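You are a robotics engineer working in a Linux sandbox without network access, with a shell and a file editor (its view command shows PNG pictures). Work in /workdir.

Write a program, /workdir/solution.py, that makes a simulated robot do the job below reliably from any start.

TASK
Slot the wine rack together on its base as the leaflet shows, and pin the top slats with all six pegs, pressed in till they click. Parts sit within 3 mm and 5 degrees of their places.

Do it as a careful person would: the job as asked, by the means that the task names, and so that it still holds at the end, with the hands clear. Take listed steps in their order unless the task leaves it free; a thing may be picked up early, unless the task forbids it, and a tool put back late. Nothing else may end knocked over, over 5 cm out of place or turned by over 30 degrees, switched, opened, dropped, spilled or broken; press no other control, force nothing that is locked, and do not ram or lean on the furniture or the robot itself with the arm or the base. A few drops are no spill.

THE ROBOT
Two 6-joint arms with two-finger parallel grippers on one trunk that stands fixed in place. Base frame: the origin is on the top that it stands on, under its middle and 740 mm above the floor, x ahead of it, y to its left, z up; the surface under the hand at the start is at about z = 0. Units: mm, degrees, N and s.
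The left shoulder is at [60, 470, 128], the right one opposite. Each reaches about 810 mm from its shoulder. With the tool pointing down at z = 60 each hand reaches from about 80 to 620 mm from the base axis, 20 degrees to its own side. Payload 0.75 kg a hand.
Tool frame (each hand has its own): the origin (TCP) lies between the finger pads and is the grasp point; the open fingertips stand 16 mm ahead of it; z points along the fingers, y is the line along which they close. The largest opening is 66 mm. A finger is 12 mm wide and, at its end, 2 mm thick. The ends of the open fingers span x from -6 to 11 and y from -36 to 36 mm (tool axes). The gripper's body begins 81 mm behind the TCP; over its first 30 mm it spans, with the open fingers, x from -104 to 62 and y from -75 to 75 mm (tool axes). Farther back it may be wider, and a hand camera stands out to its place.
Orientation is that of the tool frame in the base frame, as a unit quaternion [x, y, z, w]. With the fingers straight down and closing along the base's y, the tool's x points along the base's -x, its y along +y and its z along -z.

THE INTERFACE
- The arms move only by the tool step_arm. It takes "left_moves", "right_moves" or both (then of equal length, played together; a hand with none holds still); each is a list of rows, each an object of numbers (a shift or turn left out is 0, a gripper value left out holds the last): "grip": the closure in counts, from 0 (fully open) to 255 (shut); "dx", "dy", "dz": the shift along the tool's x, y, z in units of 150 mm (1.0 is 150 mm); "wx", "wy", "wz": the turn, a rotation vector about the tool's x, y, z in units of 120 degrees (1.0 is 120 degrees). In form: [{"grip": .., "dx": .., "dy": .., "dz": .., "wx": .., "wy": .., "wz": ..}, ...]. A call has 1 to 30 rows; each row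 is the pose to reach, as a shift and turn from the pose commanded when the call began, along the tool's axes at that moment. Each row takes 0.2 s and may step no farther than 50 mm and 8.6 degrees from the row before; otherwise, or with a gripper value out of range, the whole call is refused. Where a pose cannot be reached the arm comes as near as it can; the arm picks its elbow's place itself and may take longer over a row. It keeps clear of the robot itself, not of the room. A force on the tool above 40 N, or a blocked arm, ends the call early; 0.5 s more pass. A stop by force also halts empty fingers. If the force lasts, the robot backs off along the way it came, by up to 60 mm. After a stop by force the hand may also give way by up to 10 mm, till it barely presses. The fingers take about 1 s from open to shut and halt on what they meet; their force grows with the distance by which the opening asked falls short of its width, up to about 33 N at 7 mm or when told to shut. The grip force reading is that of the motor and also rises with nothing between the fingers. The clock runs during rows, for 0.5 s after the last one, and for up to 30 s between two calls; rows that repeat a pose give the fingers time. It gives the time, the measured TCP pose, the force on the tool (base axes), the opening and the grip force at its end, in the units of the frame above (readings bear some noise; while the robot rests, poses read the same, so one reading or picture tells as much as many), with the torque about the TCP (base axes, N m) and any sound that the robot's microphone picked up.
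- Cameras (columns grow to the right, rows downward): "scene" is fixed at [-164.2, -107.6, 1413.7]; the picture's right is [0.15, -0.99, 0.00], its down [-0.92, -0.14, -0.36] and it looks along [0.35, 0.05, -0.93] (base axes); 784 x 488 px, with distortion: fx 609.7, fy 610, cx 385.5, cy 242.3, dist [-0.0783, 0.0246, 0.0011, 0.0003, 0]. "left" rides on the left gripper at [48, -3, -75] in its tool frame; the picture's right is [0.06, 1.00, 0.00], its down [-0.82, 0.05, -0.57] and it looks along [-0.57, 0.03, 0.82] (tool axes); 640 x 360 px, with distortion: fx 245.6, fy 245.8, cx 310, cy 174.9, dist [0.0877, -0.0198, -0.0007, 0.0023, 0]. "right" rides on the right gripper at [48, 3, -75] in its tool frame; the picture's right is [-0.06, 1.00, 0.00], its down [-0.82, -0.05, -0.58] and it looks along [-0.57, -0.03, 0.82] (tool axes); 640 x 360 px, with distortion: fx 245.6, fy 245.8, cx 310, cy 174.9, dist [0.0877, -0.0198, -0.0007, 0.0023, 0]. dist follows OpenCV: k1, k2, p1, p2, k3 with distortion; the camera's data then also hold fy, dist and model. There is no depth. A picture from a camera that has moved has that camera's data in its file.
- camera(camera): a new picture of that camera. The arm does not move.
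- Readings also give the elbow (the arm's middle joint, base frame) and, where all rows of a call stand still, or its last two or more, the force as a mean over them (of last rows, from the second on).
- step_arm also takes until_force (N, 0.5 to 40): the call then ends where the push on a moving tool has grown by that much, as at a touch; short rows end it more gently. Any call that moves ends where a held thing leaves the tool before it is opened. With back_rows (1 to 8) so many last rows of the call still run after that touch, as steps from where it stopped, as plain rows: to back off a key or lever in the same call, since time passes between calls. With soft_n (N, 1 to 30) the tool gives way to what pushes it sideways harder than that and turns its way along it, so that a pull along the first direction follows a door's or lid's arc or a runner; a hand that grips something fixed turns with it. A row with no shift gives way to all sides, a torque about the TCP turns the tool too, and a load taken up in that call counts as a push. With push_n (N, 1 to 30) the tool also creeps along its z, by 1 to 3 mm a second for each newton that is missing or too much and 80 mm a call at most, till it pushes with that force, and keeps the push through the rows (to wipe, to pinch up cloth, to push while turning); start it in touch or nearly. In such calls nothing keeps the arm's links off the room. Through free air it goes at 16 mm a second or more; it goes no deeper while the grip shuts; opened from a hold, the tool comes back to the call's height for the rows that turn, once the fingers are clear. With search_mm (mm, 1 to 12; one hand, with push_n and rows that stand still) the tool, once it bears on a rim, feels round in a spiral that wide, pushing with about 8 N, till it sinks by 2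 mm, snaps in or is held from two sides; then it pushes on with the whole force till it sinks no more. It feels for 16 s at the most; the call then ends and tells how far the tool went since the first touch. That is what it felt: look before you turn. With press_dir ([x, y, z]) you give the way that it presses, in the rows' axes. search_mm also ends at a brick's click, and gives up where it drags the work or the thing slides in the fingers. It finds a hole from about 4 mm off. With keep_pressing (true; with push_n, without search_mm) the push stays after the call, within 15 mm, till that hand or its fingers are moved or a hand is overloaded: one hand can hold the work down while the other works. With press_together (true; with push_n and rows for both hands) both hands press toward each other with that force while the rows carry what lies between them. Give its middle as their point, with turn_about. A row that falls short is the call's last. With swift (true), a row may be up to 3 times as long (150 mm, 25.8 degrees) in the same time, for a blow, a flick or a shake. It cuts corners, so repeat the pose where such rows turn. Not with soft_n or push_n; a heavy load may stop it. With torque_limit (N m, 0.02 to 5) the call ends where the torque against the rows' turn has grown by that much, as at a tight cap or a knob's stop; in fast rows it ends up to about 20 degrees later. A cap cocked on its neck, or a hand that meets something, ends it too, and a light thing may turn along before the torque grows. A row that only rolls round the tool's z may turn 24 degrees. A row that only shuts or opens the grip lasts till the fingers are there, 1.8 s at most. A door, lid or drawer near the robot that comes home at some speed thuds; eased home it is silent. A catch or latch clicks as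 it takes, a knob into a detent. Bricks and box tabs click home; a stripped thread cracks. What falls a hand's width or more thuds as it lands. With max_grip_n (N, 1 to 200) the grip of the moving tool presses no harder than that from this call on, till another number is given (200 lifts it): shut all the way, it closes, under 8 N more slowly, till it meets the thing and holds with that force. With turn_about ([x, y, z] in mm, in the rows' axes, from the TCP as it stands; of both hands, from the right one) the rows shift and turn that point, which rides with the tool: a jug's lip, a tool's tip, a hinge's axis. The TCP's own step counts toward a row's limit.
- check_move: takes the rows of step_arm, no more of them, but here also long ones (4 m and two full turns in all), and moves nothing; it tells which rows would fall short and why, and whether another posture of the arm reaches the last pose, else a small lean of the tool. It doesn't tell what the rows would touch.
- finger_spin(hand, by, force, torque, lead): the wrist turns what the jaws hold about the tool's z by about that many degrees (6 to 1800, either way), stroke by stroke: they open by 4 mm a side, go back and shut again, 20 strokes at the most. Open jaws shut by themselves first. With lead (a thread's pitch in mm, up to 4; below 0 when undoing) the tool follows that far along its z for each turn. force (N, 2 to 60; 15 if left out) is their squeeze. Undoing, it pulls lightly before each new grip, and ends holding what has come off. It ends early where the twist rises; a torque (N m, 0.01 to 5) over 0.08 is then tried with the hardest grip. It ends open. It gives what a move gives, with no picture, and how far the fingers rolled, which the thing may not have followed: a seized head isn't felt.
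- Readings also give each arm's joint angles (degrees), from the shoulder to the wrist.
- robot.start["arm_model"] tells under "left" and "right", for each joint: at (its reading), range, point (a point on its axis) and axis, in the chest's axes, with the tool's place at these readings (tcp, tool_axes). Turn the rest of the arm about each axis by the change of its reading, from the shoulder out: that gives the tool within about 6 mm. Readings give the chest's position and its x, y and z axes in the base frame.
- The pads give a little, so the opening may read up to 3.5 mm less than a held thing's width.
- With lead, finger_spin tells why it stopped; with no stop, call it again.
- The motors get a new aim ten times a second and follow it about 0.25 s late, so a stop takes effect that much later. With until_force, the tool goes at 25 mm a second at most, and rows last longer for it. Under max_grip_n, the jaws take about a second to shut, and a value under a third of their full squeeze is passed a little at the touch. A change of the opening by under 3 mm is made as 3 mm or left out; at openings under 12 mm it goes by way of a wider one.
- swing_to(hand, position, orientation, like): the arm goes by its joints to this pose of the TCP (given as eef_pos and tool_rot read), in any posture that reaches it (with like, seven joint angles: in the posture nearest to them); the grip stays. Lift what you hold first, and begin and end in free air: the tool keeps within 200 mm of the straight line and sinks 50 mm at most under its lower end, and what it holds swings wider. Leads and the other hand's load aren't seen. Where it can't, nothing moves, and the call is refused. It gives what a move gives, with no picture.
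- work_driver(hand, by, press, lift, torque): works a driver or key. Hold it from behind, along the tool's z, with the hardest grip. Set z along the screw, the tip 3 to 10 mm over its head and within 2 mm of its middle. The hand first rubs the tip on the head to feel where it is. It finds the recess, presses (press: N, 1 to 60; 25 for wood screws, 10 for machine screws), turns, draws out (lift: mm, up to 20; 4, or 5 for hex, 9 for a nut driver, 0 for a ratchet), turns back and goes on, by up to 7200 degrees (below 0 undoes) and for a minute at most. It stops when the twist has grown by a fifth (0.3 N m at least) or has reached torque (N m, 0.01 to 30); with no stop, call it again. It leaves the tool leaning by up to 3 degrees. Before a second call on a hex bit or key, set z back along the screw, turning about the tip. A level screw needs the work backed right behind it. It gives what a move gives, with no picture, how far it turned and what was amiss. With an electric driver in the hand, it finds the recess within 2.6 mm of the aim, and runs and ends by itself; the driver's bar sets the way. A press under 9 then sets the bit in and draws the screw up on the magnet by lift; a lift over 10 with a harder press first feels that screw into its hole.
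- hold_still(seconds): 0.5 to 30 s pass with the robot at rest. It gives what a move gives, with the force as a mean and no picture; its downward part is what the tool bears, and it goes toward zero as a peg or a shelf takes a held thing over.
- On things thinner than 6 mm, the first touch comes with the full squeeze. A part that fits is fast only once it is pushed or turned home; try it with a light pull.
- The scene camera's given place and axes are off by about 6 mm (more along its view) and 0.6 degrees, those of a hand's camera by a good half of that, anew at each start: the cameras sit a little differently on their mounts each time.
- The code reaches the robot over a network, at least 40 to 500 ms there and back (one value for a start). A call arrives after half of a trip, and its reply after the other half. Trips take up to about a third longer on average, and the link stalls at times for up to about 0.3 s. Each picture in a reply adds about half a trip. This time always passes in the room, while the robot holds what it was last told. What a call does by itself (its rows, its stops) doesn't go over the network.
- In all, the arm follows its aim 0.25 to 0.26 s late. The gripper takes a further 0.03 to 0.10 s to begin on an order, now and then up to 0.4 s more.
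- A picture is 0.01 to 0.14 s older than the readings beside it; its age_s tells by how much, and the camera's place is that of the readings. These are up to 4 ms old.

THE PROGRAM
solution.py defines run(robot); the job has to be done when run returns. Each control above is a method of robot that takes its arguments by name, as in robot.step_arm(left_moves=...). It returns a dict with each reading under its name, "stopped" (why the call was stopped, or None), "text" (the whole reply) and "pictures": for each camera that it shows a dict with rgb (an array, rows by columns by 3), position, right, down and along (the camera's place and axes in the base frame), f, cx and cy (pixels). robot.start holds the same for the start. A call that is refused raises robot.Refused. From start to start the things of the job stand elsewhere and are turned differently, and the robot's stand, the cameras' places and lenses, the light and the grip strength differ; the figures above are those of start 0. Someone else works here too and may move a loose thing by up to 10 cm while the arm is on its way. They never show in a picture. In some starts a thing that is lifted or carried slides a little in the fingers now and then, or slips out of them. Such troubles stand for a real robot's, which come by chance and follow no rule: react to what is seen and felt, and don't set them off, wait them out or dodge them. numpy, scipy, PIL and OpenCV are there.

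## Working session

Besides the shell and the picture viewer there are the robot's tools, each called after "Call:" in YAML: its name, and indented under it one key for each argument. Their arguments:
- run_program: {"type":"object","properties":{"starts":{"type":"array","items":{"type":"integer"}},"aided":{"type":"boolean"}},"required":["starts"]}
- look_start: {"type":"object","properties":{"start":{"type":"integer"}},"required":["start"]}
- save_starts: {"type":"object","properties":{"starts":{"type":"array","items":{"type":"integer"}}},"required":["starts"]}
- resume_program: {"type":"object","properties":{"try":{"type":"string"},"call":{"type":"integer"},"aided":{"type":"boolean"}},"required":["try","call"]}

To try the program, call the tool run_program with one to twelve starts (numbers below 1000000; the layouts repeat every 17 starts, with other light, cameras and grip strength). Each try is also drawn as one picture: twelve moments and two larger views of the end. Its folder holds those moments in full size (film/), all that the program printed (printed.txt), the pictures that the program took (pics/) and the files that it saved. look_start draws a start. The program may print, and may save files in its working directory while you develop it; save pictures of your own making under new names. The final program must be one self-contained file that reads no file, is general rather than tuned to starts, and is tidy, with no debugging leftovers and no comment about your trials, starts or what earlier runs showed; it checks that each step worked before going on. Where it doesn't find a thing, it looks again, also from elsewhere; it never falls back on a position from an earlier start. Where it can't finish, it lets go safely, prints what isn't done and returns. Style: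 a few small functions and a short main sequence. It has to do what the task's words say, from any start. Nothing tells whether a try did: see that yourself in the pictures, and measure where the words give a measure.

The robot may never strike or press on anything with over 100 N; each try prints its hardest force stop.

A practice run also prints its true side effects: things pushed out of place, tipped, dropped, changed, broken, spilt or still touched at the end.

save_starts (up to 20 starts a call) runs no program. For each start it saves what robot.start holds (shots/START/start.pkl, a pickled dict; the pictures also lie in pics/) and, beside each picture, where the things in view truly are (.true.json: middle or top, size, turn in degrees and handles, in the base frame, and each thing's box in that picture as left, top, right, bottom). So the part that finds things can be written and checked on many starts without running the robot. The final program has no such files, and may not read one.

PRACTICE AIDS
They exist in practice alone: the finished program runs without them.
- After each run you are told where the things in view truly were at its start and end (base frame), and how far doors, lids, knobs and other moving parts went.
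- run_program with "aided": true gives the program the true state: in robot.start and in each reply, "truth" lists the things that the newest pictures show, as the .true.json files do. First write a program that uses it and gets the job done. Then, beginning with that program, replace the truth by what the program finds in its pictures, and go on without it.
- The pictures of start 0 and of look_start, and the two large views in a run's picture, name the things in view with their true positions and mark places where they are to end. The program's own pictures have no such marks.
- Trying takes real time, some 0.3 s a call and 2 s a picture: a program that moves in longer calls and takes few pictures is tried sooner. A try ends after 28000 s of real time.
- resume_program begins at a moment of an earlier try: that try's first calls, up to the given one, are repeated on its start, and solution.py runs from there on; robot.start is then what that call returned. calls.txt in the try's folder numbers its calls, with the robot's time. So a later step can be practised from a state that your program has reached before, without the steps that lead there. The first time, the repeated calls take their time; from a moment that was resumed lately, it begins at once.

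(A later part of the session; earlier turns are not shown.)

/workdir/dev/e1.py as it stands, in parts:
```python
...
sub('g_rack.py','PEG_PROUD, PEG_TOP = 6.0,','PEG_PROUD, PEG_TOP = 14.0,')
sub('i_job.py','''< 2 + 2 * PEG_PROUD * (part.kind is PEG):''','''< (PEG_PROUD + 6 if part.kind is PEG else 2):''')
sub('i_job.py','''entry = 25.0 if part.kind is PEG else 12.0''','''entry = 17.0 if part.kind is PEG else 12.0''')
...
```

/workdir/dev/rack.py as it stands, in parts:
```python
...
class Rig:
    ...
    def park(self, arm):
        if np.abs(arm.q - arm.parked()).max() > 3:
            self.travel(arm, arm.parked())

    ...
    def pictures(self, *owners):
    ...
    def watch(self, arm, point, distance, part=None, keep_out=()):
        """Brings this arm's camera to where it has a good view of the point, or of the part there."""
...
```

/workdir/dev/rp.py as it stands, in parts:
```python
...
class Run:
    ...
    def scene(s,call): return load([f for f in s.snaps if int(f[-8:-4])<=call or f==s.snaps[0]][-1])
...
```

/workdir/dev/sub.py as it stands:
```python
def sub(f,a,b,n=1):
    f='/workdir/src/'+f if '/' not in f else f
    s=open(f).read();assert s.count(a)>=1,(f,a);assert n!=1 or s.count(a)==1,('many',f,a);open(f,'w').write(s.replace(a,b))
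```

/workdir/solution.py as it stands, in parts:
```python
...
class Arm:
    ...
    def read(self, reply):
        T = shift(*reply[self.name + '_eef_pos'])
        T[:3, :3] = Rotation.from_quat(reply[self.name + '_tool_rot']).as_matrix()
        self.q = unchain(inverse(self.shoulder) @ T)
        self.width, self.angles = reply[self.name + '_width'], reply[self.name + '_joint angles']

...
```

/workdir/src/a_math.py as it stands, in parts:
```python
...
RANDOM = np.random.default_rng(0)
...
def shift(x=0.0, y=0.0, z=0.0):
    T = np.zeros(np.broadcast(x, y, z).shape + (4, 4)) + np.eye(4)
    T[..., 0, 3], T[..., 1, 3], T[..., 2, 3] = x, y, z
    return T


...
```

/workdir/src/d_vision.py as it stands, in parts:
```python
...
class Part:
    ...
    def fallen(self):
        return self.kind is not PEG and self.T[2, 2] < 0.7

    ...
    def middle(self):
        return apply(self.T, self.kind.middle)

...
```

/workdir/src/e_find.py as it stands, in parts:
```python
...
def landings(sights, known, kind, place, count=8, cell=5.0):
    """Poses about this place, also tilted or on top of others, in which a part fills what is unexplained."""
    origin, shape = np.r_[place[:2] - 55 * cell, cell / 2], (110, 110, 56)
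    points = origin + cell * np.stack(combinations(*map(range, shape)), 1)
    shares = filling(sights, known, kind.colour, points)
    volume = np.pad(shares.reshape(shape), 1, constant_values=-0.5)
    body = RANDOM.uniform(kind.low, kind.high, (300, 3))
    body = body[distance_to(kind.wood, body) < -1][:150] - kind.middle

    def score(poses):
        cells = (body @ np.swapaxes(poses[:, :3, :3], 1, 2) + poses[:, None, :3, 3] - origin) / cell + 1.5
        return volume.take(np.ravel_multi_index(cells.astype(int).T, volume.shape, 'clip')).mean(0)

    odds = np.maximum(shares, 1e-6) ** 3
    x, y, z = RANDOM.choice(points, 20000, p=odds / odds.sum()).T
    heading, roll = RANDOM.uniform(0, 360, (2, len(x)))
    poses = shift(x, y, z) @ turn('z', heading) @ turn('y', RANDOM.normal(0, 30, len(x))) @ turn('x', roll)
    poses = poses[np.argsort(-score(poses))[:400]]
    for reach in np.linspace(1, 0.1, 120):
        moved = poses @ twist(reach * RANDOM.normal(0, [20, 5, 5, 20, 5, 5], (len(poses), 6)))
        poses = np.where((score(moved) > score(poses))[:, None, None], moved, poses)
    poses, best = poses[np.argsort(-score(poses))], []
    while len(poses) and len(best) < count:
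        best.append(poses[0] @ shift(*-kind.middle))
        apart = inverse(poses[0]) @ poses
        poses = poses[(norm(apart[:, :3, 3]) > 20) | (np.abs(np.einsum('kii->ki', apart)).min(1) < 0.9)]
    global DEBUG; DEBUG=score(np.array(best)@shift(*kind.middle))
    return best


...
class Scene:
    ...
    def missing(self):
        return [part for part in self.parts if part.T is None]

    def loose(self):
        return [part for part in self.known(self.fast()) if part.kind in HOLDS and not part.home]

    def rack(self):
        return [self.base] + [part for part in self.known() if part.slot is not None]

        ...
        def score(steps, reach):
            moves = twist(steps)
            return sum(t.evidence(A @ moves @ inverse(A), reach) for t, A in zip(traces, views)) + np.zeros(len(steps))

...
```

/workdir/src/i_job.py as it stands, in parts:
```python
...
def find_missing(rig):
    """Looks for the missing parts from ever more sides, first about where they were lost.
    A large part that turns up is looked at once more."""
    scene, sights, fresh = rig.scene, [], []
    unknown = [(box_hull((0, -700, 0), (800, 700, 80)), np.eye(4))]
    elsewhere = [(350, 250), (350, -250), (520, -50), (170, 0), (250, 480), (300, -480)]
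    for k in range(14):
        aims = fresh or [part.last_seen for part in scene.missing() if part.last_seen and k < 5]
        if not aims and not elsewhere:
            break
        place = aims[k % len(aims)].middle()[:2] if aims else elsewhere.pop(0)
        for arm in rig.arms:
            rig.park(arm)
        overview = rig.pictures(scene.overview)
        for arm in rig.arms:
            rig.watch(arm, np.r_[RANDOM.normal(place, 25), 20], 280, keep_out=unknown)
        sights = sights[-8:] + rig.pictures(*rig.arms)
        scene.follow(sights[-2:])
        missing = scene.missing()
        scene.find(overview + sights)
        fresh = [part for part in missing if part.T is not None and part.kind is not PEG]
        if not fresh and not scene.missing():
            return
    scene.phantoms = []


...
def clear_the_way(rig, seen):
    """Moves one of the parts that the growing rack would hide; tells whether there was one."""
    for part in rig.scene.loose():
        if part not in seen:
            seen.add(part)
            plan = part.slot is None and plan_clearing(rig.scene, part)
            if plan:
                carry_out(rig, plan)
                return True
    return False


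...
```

```bash
cd /workdir; ./e <<'E'
from sub import sub
sub('e_find.py', """    global DEBUG; DEBUG=score(np.array(best)@shift(*kind.middle))
""", "")
sub('i_job.py', """    elsewhere = [(350, 250), (350, -250), (520, -50), (170, 0), (250, 480), (300, -480)]
    for k in range(14):
        aims = fresh or [part.last_seen for part in scene.missing() if part.last_seen and k < 5]
        if not aims and not elsewhere:
            break
        place = aims[k % len(aims)].middle()[:2] if aims else elsewhere.pop(0)
        for arm in rig.arms:
            rig.park(arm)
        overview = rig.pictures(scene.overview)
        for arm in rig.arms:
            rig.watch(arm, np.r_[RANDOM.normal(place, 25), 20], 280, keep_out=unknown)
""", """    elsewhere = [(350, 250, 20), (350, -250, 20), (520, -50, 20), (170, 0, 20), (250, 480, 20), (300, -480, 20)]
    elsewhere.insert(0, max((part.middle() for part in scene.rack()), key=lambda place: place[2]))
    for k in range(15):
        aims = [part.middle() for part in fresh] or [
            part.last_seen.middle() * [1, 1, k % 2 / 2] for part in scene.missing() if part.last_seen and k < 5]
        if not aims and not elsewhere:
            break
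        place = aims[k % len(aims)] if aims else elsewhere.pop(0)
        for arm in rig.arms:
            rig.park(arm)
        overview = rig.pictures(scene.overview)
        for arm in rig.arms:
            rig.watch(arm, np.maximum(RANDOM.normal(place, (25, 25, 0)), (0, -900, 20)), 280, keep_out=unknown)
""")
sub('i_job.py', """    for part in rig.scene.loose():
        if part not in seen:""", """    for part in sorted(rig.scene.loose(), key=lambda part: -part.middle()[2] * part.fallen()):
        if part not in seen:""")
E
cat src/a_math.py src/c_arm.py; grep -n "class Part" -A45 src/d_vision.py
```

```text
"""Builds the wine rack: rails, notched boards, rails, drilled boards, slats, pegs.

All lengths are in mm and all angles in degrees. Poses are 4 x 4 matrices in the base frame.
"""
import contextlib
import copy

import cv2
import numpy as np
from scipy.sparse.csgraph import dijkstra
from scipy.spatial import ConvexHull
from scipy.spatial.transform import Rotation

cv2.setNumThreads(1)
RANDOM = np.random.default_rng(0)


class Trouble(Exception):
    """A step did not work out."""


class NoWay(Trouble):
    """An arm cannot get to where it is wanted."""


# ---------------------------------------------------------------- poses

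def shift(x=0.0, y=0.0, z=0.0):
    T = np.zeros(np.broadcast(x, y, z).shape + (4, 4)) + np.eye(4)
    T[..., 0, 3], T[..., 1, 3], T[..., 2, 3] = x, y, z
    return T


def turn(axis, degrees):
    a = np.radians(degrees)
    i, j = {'x': (1, 2), 'y': (2, 0), 'z': (0, 1)}[axis]
    T = np.zeros(np.shape(a) + (4, 4)) + np.eye(4)
    T[..., i, i] = T[..., j, j] = np.cos(a)
    T[..., j, i], T[..., i, j] = np.sin(a), -np.sin(a)
    return T


def inverse(T):
    out = np.zeros_like(T) + np.eye(4)
    out[..., :3, :3] = np.swapaxes(T[..., :3, :3], -1, -2)
    out[..., :3, 3:] = -out[..., :3, :3] @ T[..., :3, 3:]
    return out


def apply(T, points):
    return points @ T[:3, :3].T + T[:3, 3]


def twist(v):
    """The pose for a shift and a rotation vector."""
    T = shift(v[..., 0], v[..., 1], v[..., 2])
    T[..., :3, :3] = Rotation.from_rotvec(v[..., 3:], degrees=True).as_matrix()
    return T


def untwist(T):
    return np.concatenate([T[..., :3, 3], Rotation.from_matrix(T[..., :3, :3]).as_rotvec(degrees=True)], -1)


def carry_over(T):
    """Maps a small twist in the parent's axes to the same motion in the axes of T."""
    R = T[:3, :3].T
    return np.block([[R, np.radians(R @ np.cross(np.eye(3), T[:3, 3]).T)], [np.zeros((3, 3)), R]])


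def norm(v):
    return np.sqrt((v * v).sum(-1))


def unit(v):
    return v / (norm(v)[..., None] + 1e-12)


def pointing(x, y, z, heading=0.0, lean=0.0, spin=0.0):
    """A tool pose with the fingers down, leaning towards a heading."""
    return shift(x, y, z) @ turn('z', heading) @ turn('y', 180 - np.asarray(lean)) @ turn('z', spin)


def combinations(*ranges):
    return [a.ravel() for a in np.meshgrid(*ranges, indexing='ij')]


# ---------------------------------------------------------------- arms

UPPER_ARM, ELBOW_OFFSET, FOREARM, HAND = 300.0, 60.0, 300.0, 199.7
JOINT_AXES = (2, 1, 1, 2, 1, 2)
LOWEST = np.array([-150, -75, 15, -170, 12, -170.0])
HIGHEST = np.array([150, 69, 170, 170, 123, 170.0])
OPEN = 66.0
# A joint comes to rest SAG beyond its command, and friction holds it back by STICK. Both have a fixed part
# and a part for each 100 mm of the lever by which the hand's weight acts on the joint.
SAG = np.array([[0, -0.15, 0.33, 0, 0, 0], [0, 0.32, 0, 0.42, 0.25, 0]])
STICK = np.array([[0.16, 0.25, 0.37, 0.13, 0.22, 0.15], [0, 0.17, 0, 0, 0, 0]])
STIFFNESS = np.array([5.0, 4.6, 4.3, 1.9, 2.6, 0.25])  # N m for a degree
NEGLIGIBLE = np.array([0.045, 0.045, 0.06, 0.15, 0.1, 0.25])

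TIP_X, TIP_WIDTH = 3.2, 12.4
FINGER_CORNERS = [(TIP_X * (z > 0) + side * x, y, z) for side in (-1, 1) for x, y, z in (
    (TIP_WIDTH / 2, 0, 16), (TIP_WIDTH / 2, 2, 16), (16.5, 26, -34), (24, 28, -48), (31, 0, -57), (24, 28, -60),
    (20, 35, -81), (18, 0, -81))]
FINGERS = [Hull(np.array(FINGER_CORNERS) * [1, side, 1]) for side in (1, -1)]
LINK_BOXES = [
    (0, (-55, -60, -70), (55, 60, 30)),
    (1, (-20, -25, 0), (20, 25, 300)),
    (2, (-80, -55, -25), (25, 55, 60)),
    (2, (-20, -28, 60), (20, 28, 170)),
    (3, (-28, -35, -130), (28, 35, 22)),
    (4, (-28, -34, -12), (45, 34, 70)),
    (5, (-35, -25, -132), (25, 25, -105)),
    (5, (-22, -76, -108), (22, 76, -78)),
    (5, (22, -10, -88), (61, 10, -66)),
    (5, (-105, -24, -140), (-35, 24, -88))]
LINKS = [(frame, box_hull(low, high)) for frame, low, high in LINK_BOXES]


def chain(q):
    """The six link frames, seen from the shoulder; the last is the tool."""
    F = [turn('z', q[..., 0])]
    F.append(F[-1] @ turn('y', q[..., 1]))
    F.append(F[-1] @ shift(ELBOW_OFFSET, 0, UPPER_ARM) @ turn('y', q[..., 2]))
    F.append(F[-1] @ shift(0, 0, FOREARM) @ turn('z', q[..., 3]))
    F.append(F[-1] @ turn('y', q[..., 4]))
    F.append(F[-1] @ turn('z', q[..., 5]) @ shift(0, 0, HAND))
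    return F


def unchain(T):
    """Joint angles for tool poses seen from the shoulder; NaN where they are too far."""
    wrist = T[..., :3, 3] - HAND * T[..., :3, 2]
    upper, kink = np.hypot(UPPER_ARM, ELBOW_OFFSET), np.arctan2(ELBOW_OFFSET, UPPER_ARM)
    cosine = (norm(wrist) ** 2 - upper ** 2 - FOREARM ** 2) / (2 * upper * FOREARM)
    bend = np.arccos(np.where(np.abs(cosine) <= 1, cosine, np.nan))
    raised = (np.arctan2(norm(wrist[..., :2]), wrist[..., 2]) - kink
              - np.arctan2(FOREARM * np.sin(bend), upper + FOREARM * np.cos(bend)))
    waist, shoulder, elbow = np.degrees([np.arctan2(wrist[..., 1], wrist[..., 0]), raised, bend + kink])
    M = inverse(turn('z', waist) @ turn('y', shoulder + elbow)) @ T
    hand = np.degrees([np.arctan2(M[..., 1, 2], M[..., 0, 2]), np.arccos(np.clip(M[..., 2, 2], -1, 1)),
                       np.arctan2(M[..., 2, 1], -M[..., 2, 0])])
    return np.stack([waist, shoulder, elbow, *hand], -1)


def joint_torques(q, along, force):
    """What a force on the hand, this far from the wrist, does to each joint (N m)."""
    F = chain(q)
    point = (F[5] @ shift(0, 0, along - HAND))[..., :3, 3]
    return np.stack([np.cross(f[..., :3, axis], point - f[..., :3, 3]) @ force / 1000
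                     for f, axis in zip(F, JOINT_AXES)], -1)


def lag(q, ways):
    """How far the joints are commanded beyond q to get there, each moving one way or the other or not at all."""
    levers = joint_torques(q, 100, [0, 0, -10])
    return ways * (STICK[0] + STICK[1] * levers) - SAG[0] - SAG[1] * levers


def picture_pose(picture):
    T = shift(*picture['position'])
    T[:3, :3] = Rotation.from_matrix(np.array([picture[k] for k in ('right', 'down', 'along')]).T).as_matrix()
    return T


class Arm:
    """One arm with its camera, and what has been learnt about its true geometry."""
    DOUBT = np.r_[[3.0] * 6, 5, 5, 5, 0.4, 0.4, 0.01, 3, 3, 5, 0.5, 0.5, 0.5]

    def __init__(self, name, side, start):
        self.name, self.side = name, side
        self.shoulder = self.root = shift(60, 470 * side, 128)
        self.offset = np.zeros(6)
        self.read(start)
        self.given_mount = self.mount = inverse(self.as_read(self.q)) @ picture_pose(start['pictures'][name])
        self.command, self.bias, self.ways = self.q, np.zeros(6), np.zeros(6)
        self.load = self.grip = self.thickness = None

    def read(self, reply):
        T = shift(*reply[self.name + '_eef_pos'])
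        T[:3, :3] = Rotation.from_quat(reply[self.name + '_tool_rot']).as_matrix()
        self.q = unchain(inverse(self.shoulder) @ T)
        self.width, self.angles = reply[self.name + '_width'], reply[self.name + '_joint angles']

    def as_read(self, q):
        return self.shoulder @ chain(q)[5]

    def frames(self, q):
        return [self.root @ F for F in chain(q + self.offset)]

    def pose(self):
        return self.frames(self.q)[5]

    def solve(self, T):
        """The joint readings that truly put the tool at T; NaN where it cannot get."""
        q = unchain(inverse(self.root) @ T) - self.offset
        return np.where(np.all((q > LOWEST) & (q < HIGHEST), -1)[..., None], q, np.nan)

    def commands_for(self, postures):
        """The joint commands that make the arm pass through these postures in spite of sag and friction."""
        drift, ways = 0, []
        for step in np.diff(np.vstack([self.q, postures]), axis=0):
            drift = np.clip(drift + step / NEGLIGIBLE, -1, 1)
            ways.append(np.round(0.55 * drift))
        self.ways = ways[-1]
        return postures + lag(postures, np.array(ways)) - self.bias

    def parked(self):
        return unchain(inverse(self.shoulder) @ pointing(270, 440 * self.side, 310, -60 * self.side, 5))

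    def solids(self, q, opening=None):
        F, half = self.frames(q), (self.width if opening is None else opening) / 2
        fingers = [(hull, F[5] @ shift(0, side * half)) for hull, side in zip(FINGERS, (1, -1))]
        return fingers + [(hull, F[k]) for k, hull in LINKS]

    def posture_at(self, picture):
        return unchain(inverse(self.shoulder) @ picture_pose(picture) @ inverse(self.given_mount))

    def camera(self, q):
        """The camera's pose, and how it changes with the unknowns."""
        F = self.frames(q)
        T = F[5] @ self.mount
        joints = [carry_over(inverse(f) @ T)[:, 3 + axis] for f, axis in zip(F, JOINT_AXES)]
        return T, np.c_[np.array(joints).T, carry_over(inverse(self.root) @ T), np.eye(6)]

    def nudge(self, step):
        self.offset = self.offset + step[:6]
        self.root, self.mount = self.root @ twist(step[6:12]), self.mount @ twist(step[12:])


class SceneCamera:
    DOUBT = np.array([6, 6, 12, 0.6, 0.6, 0.6])
    name = 'scene'

    def __init__(self, start):
        self.T = picture_pose(start['pictures']['scene'])

    def posture_at(self, picture):
        return None

    def camera(self, q):
        return self.T, np.eye(6)

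    def nudge(self, step):
        self.T = self.T @ twist(step)


31:class Part:
32-    DOUBT = np.zeros(6)
33-
34-    def __init__(self, kind):
35-        self.kind, self.T, self.slot, self.home = kind, None, None, False
36-        self.last_seen, self.plainness, self.failed_holds = None, 1.0, []
37-
38-    def lose(self):
39-        self.last_seen, self.T, self.slot, self.home = copy.copy(self), None, None, False
40-
41-    def fallen(self):
42-        return self.kind is not PEG and self.T[2, 2] < 0.7
43-
44-    def solids(self):
45-        return [(solid, self.T) for solid in self.kind.solids]
46-
47-    def middle(self):
48-        return apply(self.T, self.kind.middle)
49-
50-    def nudge(self, step):
51-        self.T = self.T @ twist(step)
52-
53-
54-class Sight:
55-    """A picture with its camera model."""
56-    DOUBT = np.array([0.3, 0.3, 0.3, 0.06, 0.06, 0.06])
57-
58-    def __init__(self, owner, picture, arms):
59-        self.owner, self.q = owner, owner.posture_at(picture)
60-        self.postures = [(arm, arm.q, arm.width) for arm in arms]
61-        self.focal = np.array([picture['f'], picture['fy']], np.float32)
62-        self.centre = np.array([picture['cx'], picture['cy']], np.float32)
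63-        self.distortion = [float(k) for k in picture['dist'][:4]]
64-        self.image = cv2.GaussianBlur(picture['rgb'].astype(np.float32), (0, 0), 0.6)
65-        self.size, self.wobble = np.array(self.image.shape[1::-1]), np.eye(4)
66-        self.refresh()
67-
68-    def nudge(self, step):
69-        self.wobble = self.wobble @ twist(step)
70-        self.refresh()
71-
72-    def refresh(self):
73-        T, self.leverage = self.owner.camera(self.q)
74-        self.T = T @ self.wobble
75-
76-    def pixels(self, local):
```

```bash
cd /workdir; cp -r src bak/src_033; python3 -c "
import ast;ast.parse(open('solution.py').read());print('ok')"; awk 'length>120 {print FILENAME": "FNR": "length}' src/*; cat dev/cfg.json; cat dev/hooks.py | head -150
```

```text
ok
src/e_find.py: 207: 121
src/f_plan.py: 234: 121
src/g_rack.py: 223: 121
src/g_rack.py: 239: 123
src/h_robot.py: 63: 121
src/i_job.py: 5: 121
{"overlays":false,"misses":4}
"""Development logging round the real program."""
import os,sys,time,pickle,json,traceback,copyreg
import numpy as np,cv2
np.set_printoptions(precision=1,suppress=True,linewidth=200)
def install(G):
    cfg=json.load(open('/workdir/dev/cfg.json'))
    st=dict(calls=0,clock=0,looks=0,rig=None);f=[None];data=[]
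    def log(*a):
        if f[0] is None: f[0]=open('log.txt','a')
        print('[%d %.0fs]'%(st['calls'],st['clock']),*a,file=f[0],flush=True)
    G['log']=log;G['ST']=st
    Rig,Scene=G['Rig'],G['Scene'];inverse,untwist,agreement,apply=G['inverse'],G['untwist'],G['agreement'],G['apply']
    def name(p): return '%s%d'%(p.kind.name[0],st['rig'].scene.parts.index(p))
    def wrap(owner,key,before=None,after=None):
        d=owner if isinstance(owner,dict) else None
        orig=d[key] if d else getattr(owner,key)
        def w(*a,**k):
            m=before(*a,**k) if before else None
            r=orig(*a,**k)
            if after: after(r,m,*a,**k)
            return r
        if d: d[key]=w
        else: setattr(owner,key,w)
    class Proxy:
        def __init__(s,robot): s.r=robot;s.start=robot.start;s.Refused=robot.Refused
        def __getattr__(s,n):
            def w(**k):
                try: r=getattr(s.r,n)(**k)
                except s.Refused as e: log('REFUSED',n,e);raise
                st['calls']+=1
                if 'clock' in r: st['clock']=r['clock']
                if r.get('stopped'): log('STOP',r['stopped'],r['text'][:400])
                extra=[l for l in r.get('text','').split('\n') if any(w in l.lower() for w in ('click','thud','sound','short','crack','heard','left the'))]
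                if extra: log('TEXT',extra)
                if r.get('truth'): st['truth']=r['truth']
                return r
            return w
    def after_call(r,m,rig,control,**k):
        data.append(dict(n=st['calls'],control=control,moved=[a for a in k if 'moves' in a],arms=[dict(q=a.q,c=a.command,strain=a.ways,bias=a.bias,w=a.width,load=a.load and a.load.kind.name,F=r[a.name+'_force'],M=r[a.name+'_torque']) for a in rig.arms]))
    wrap(Rig,'call',None,after_call)
    def after_straight(r,m,rig,arm,T,pace=.2,free=True):
        P=arm.pose();log('  straight',arm.name[0],'d',T[:3,3]-m[:3,3],'err',P[:3,3]-T[:3,3],untwist(inverse(T)@P)[3:],'F',np.array(r[arm.name+'_force']),'' if free else 'CONTACT')
    wrap(Rig,'straight',lambda rig,arm,*a,**k:arm.pose(),after_straight)
    wrap(Rig,'travel',None,lambda r,m,rig,arm,q:log('  travel',arm.name[0],arm.pose()[:3,3],'err',arm.pose()[:3,3]-arm.frames(q)[5][:3,3]))
    wrap(Rig,'open_to',None,lambda r,m,rig,arm,w:log('  grip',arm.name[0],w,'->',arm.width))
    def draw(s,traces):
        im=np.clip(s.image,0,255).astype(np.uint8)[...,::-1];im=cv2.resize(im,None,fx=2,fy=2,interpolation=cv2.INTER_CUBIC)
        for t in traces:
            if t.sight is s and t.part.T is not None:
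                t.place();e,c=t.match(1)
                for u,a,b in zip(t.at,e,c): cv2.circle(im,tuple(np.round(u*2+.5).astype(int)),1,(0,255,0) if abs(a)<1 and b>.15 else (255,0,0),-1)
        return im
    def before_look(rig,*o,**k): return {p:p.T for p in rig.scene.known()},[a.grip for a in rig.arms]
    def after_look(tr,m,rig,*o,**k):
        S=rig.scene;out=[]
        for p,T in m[0].items():
            sh,am=agreement(tr,[p])
            if p.T is None: out.append('%s LOST(%.2f/%d)'%(name(p),sh,am));continue
            d=p.middle()-apply(T,p.kind.middle)
            if np.abs(d).max()>.8 or (sh<.5 and am>25) or any(a.load is p for a in rig.arms): out.append('%s %s %.2f/%d'%(name(p),d,sh,am))
        for a,g in zip(rig.arms,m[1]):
            if a.load and a.load.T is not None: out.append('inhand %s'%untwist(a.grip@st['plan'].tool))
        p=st.get('plan')
        if p and p.slot is not None and p.part.T is not None:
            ft=apply(inverse(G['fitted_slot'](S,p.part.kind,p.slot))@p.part.T,G['FEET'][p.part.kind]);ft=ft[np.argsort(ft[:,0])]-G['FEET'][p.part.kind]
            if np.abs(ft).max()<50: out.append('feet %s'%ft.ravel())
        sights=list(dict.fromkeys(t.sight for t in tr))
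        log('  look',' '.join('%s:%.2f'%(s.owner.name[0],agreement([t for t in tr if t.sight is s])[0]) for s in sights),'|',' ; '.join(out))
        os.makedirs('ov',exist_ok=True)
        if cfg.get('overlays',True):
            for s in sights: cv2.imwrite('ov/%04d_%s.jpg'%(st['calls'],s.owner.name),draw(s,tr),[cv2.IMWRITE_JPEG_QUALITY,85])
    wrap(Rig,'look',before_look,after_look)
    wrap(Rig,'watch',None,lambda r,m,rig,arm,*a,**k:log('  watch',arm.name[0],arm.pose()[:3,3],'NONE' if r is None else ''))
    wrap(Scene,'chase',lambda S,p,s:log('  chase',name(p)))
    wrap(Scene,'find',lambda S,s:[p for p in S.parts if p.T is None],lambda r,m,S,s:log('find',' '.join('%s%s'%(name(p),'?' if p.T is None else p.middle()[:2].round().astype(int)) for p in m)))
    KINDS={k.name:k for k in G.values() if isinstance(k,G['Kind'])};SLOTS=[T for _,s in G['STAGES'] for T in s]
    def snapshot(rig):
        S=rig.scene;os.makedirs('snap',exist_ok=True)
        plain=lambda o:{k:v for k,v in vars(o).items() if isinstance(v,(np.ndarray,float,int,bool,str,type(None)))}
        pickle.dump(dict(parts=[dict(plain(p),seen=p.last_seen and p.last_seen.T,kind=p.kind.name,slot=None if p.slot is None else [k for k,T in enumerate(SLOTS) if T is p.slot][0]) for p in S.parts],
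            arms=[plain(a) for a in S.arms],overview=S.overview.T,P=S.belief.P,colours=[S.table_colour[o] for o in (*S.arms,S.overview)],start=st['start']),open('snap/%04d.pkl'%st['calls'],'wb'))
    def reload(path,robot):
        d=pickle.load(open(path,'rb'));st['start']=robot.start=d['start'];rig=Rig(robot);S=rig.scene
        for p,v in zip(S.parts,d['parts']): vars(p).update(v,kind=KINDS[v['kind']],slot=None if v['slot'] is None else SLOTS[v['slot']])
        for k in cfg.get('lost',[]): S.parts[k].seen=G['shift'](300,0,200)
        for p in S.parts:
            if getattr(p,'seen',None) is not None: p.last_seen=G['Part'](p.kind);p.last_seen.T=p.seen
        for a,v in zip(S.arms,d['arms']): vars(a).update(v)
        S.overview.T,S.belief.P=d['overview'],d['P'];S.table_colour=dict(zip((*S.arms,S.overview),d['colours']));st['calls']=int(path[-8:-4])
        return rig
    G['reload_snapshot']=reload
    def before_carry(rig,p):
        st['plan']=p;snapshot(rig)
        log('CARRY',p.arm.name,name(p.part),p.part.middle(),'->',apply(p.goal,p.part.kind.middle),'relay' if p.slot is None else 'slot','cost %.1f'%p.cost,'lean %.0f/%.0f'%tuple(np.degrees(np.arccos(-(T@p.tool)[2,2])) for T in (p.part.T,p.goal)),'at',p.tool[:3,3],'cpu %.0f'%time.process_time())
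        if cfg.get('stop_at')==p.part.kind.name and p.slot is not None: raise KeyboardInterrupt
    def after_carry(r,m,rig,p):
        st['plan']=None;st['n']=st.get('n',0)+1
        if st['n']>=cfg.get('carries',999): snapshot(rig);raise KeyboardInterrupt
    wrap(G,'carry_out',before_carry,after_carry)
    wrap(G,'press',lambda rig,p:(snapshot(rig),log('PRESS',name(p))),lambda r,m,rig,p:log('  pressed',p.home))
    wrap(Rig,'bear_down',None,lambda r,m,rig,arm,T,F,side=0:log('  bear',arm.name[0],F,'err',arm.pose()[:3,3]-T[:3,3],'F',np.array(r[arm.name+'_force']),'lean %.0f'%np.degrees(np.arccos(-T[2,2]))))
    if cfg.get('presspics'): wrap(Rig,'bear_down',None,lambda r,m,rig,arm,T,F,side=0:(rig.scene.belief.loosen([p for p in rig.scene.rack() if p.kind.name=='peg' and not p.home],[1,1,4,0,0,0],T*0+np.eye(4)),rig.look(rig.scene.other(arm))))
    def after_attempt(r,m,rig,*a):
        if len(rig.scene.known())<len(rig.scene.parts):
            snapshot(rig);log('MISSING',[name(p) for p in rig.scene.parts if p.T is None]);st['miss']=st.get('miss',0)+1
            if st['miss']>=cfg.get('misses',3): raise KeyboardInterrupt
    wrap(G,'find_missing',None,after_attempt)
    wrap(G,'inspect',None,lambda r,m,rig:log('INSPECT',' '.join('%s%s'%(name(p),G['misfit'](rig.scene,p,p.slot)) for p in rig.scene.rack()[1:])))
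    wrap(G,'recover',lambda rig:log('RECOVER'))
    wrap(Rig,'wiggle',None,lambda r,m,rig,arm,T:log('  wiggle err',arm.pose()[:3,3]-T[:3,3]))
    def before_bring(rig,arm,tool):
        todo=st.setdefault('drops',list(cfg.get('drop',[])))
        rnd=np.random.default_rng(int(abs(arm.q[0]*1000)))
        if arm.load.kind.name in todo and st['plan'] and st['plan'].slot is not None and not arm.load.failed_holds and rnd.random()<cfg.get('dropp',1):
            todo.remove(arm.load.kind.name)
            S=rig.scene;way=G['route'](arm,arm.solve(G['shift'](0,0,30 if arm.load.kind.name=='peg' else 55)@tool),S.room(arm,S.solids(),S.other(arm).q),G['Room']([(G['OVER_RACK'],S.base.T)]) if arm.load.kind.name=='peg' else None)
            way=np.vstack([G['between'](a,b) for a,b in zip(way,way[1:])]);way=way[:2+int(rnd.uniform(*cfg.get('dropat',(0,.6)))*len(way))]
            rig.glide({arm:way[1:]});log('DROP at',arm.load.middle());w=arm.width
            rig.open_to(arm,min(w+12,66));rig.open_to(arm,0);G['check_hold'](arm)
    wrap(G,'bring',before_bring)
    wrap(G,'plan_push',None,lambda r,m,S,p:(snapshot(st['rig']),log('PUSH',name(p),p.middle(),r[0].name,r[1][:3,3],r[2][:3,3],'->',apply(r[3],p.kind.middle))))
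    def prn(*a,**k): log('PRINT',*a);print('[%d]'%st['calls'],*[str(x)[:110] for x in a])
    G['print']=prn
    main=G['run']
    def run(robot):
        robot=Proxy(robot)
        if cfg.get('resume'):
            rig=reload(cfg['resume'],robot);G['Rig']=lambda r:rig;st['rig']=rig
            G['survey']=lambda rig:rig.pictures(*rig.arms)
        else:
            st['start']={k:v for k,v in robot.start.items() if k!='pictures'};st['start']['pictures']={c:{k:v for k,v in p.items() if k!='rgb'} for c,p in robot.start['pictures'].items()}
            wrap(Rig,'__init__',lambda rig,r:st.update(rig=rig))
        try:
            if cfg.get('script'): exec(open(cfg['script']).read(),dict(G,rig=st['rig'],robot=robot,snapshot=snapshot))
            else: main(robot)
        except KeyboardInterrupt: pass
        except Exception: log(traceback.format_exc());print(traceback.format_exc()[-500:])
        finally:
            pickle.dump(data,open('data.pkl','wb'));print('calls',st['calls'],'clock',st['clock'],'cpu %.0f'%time.process_time())
            if st['rig'] and st['rig'].scene.table_colour:
                S=st['rig'].scene;print('home',' '.join(name(p) for p in S.parts if p.home))
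    return run
```

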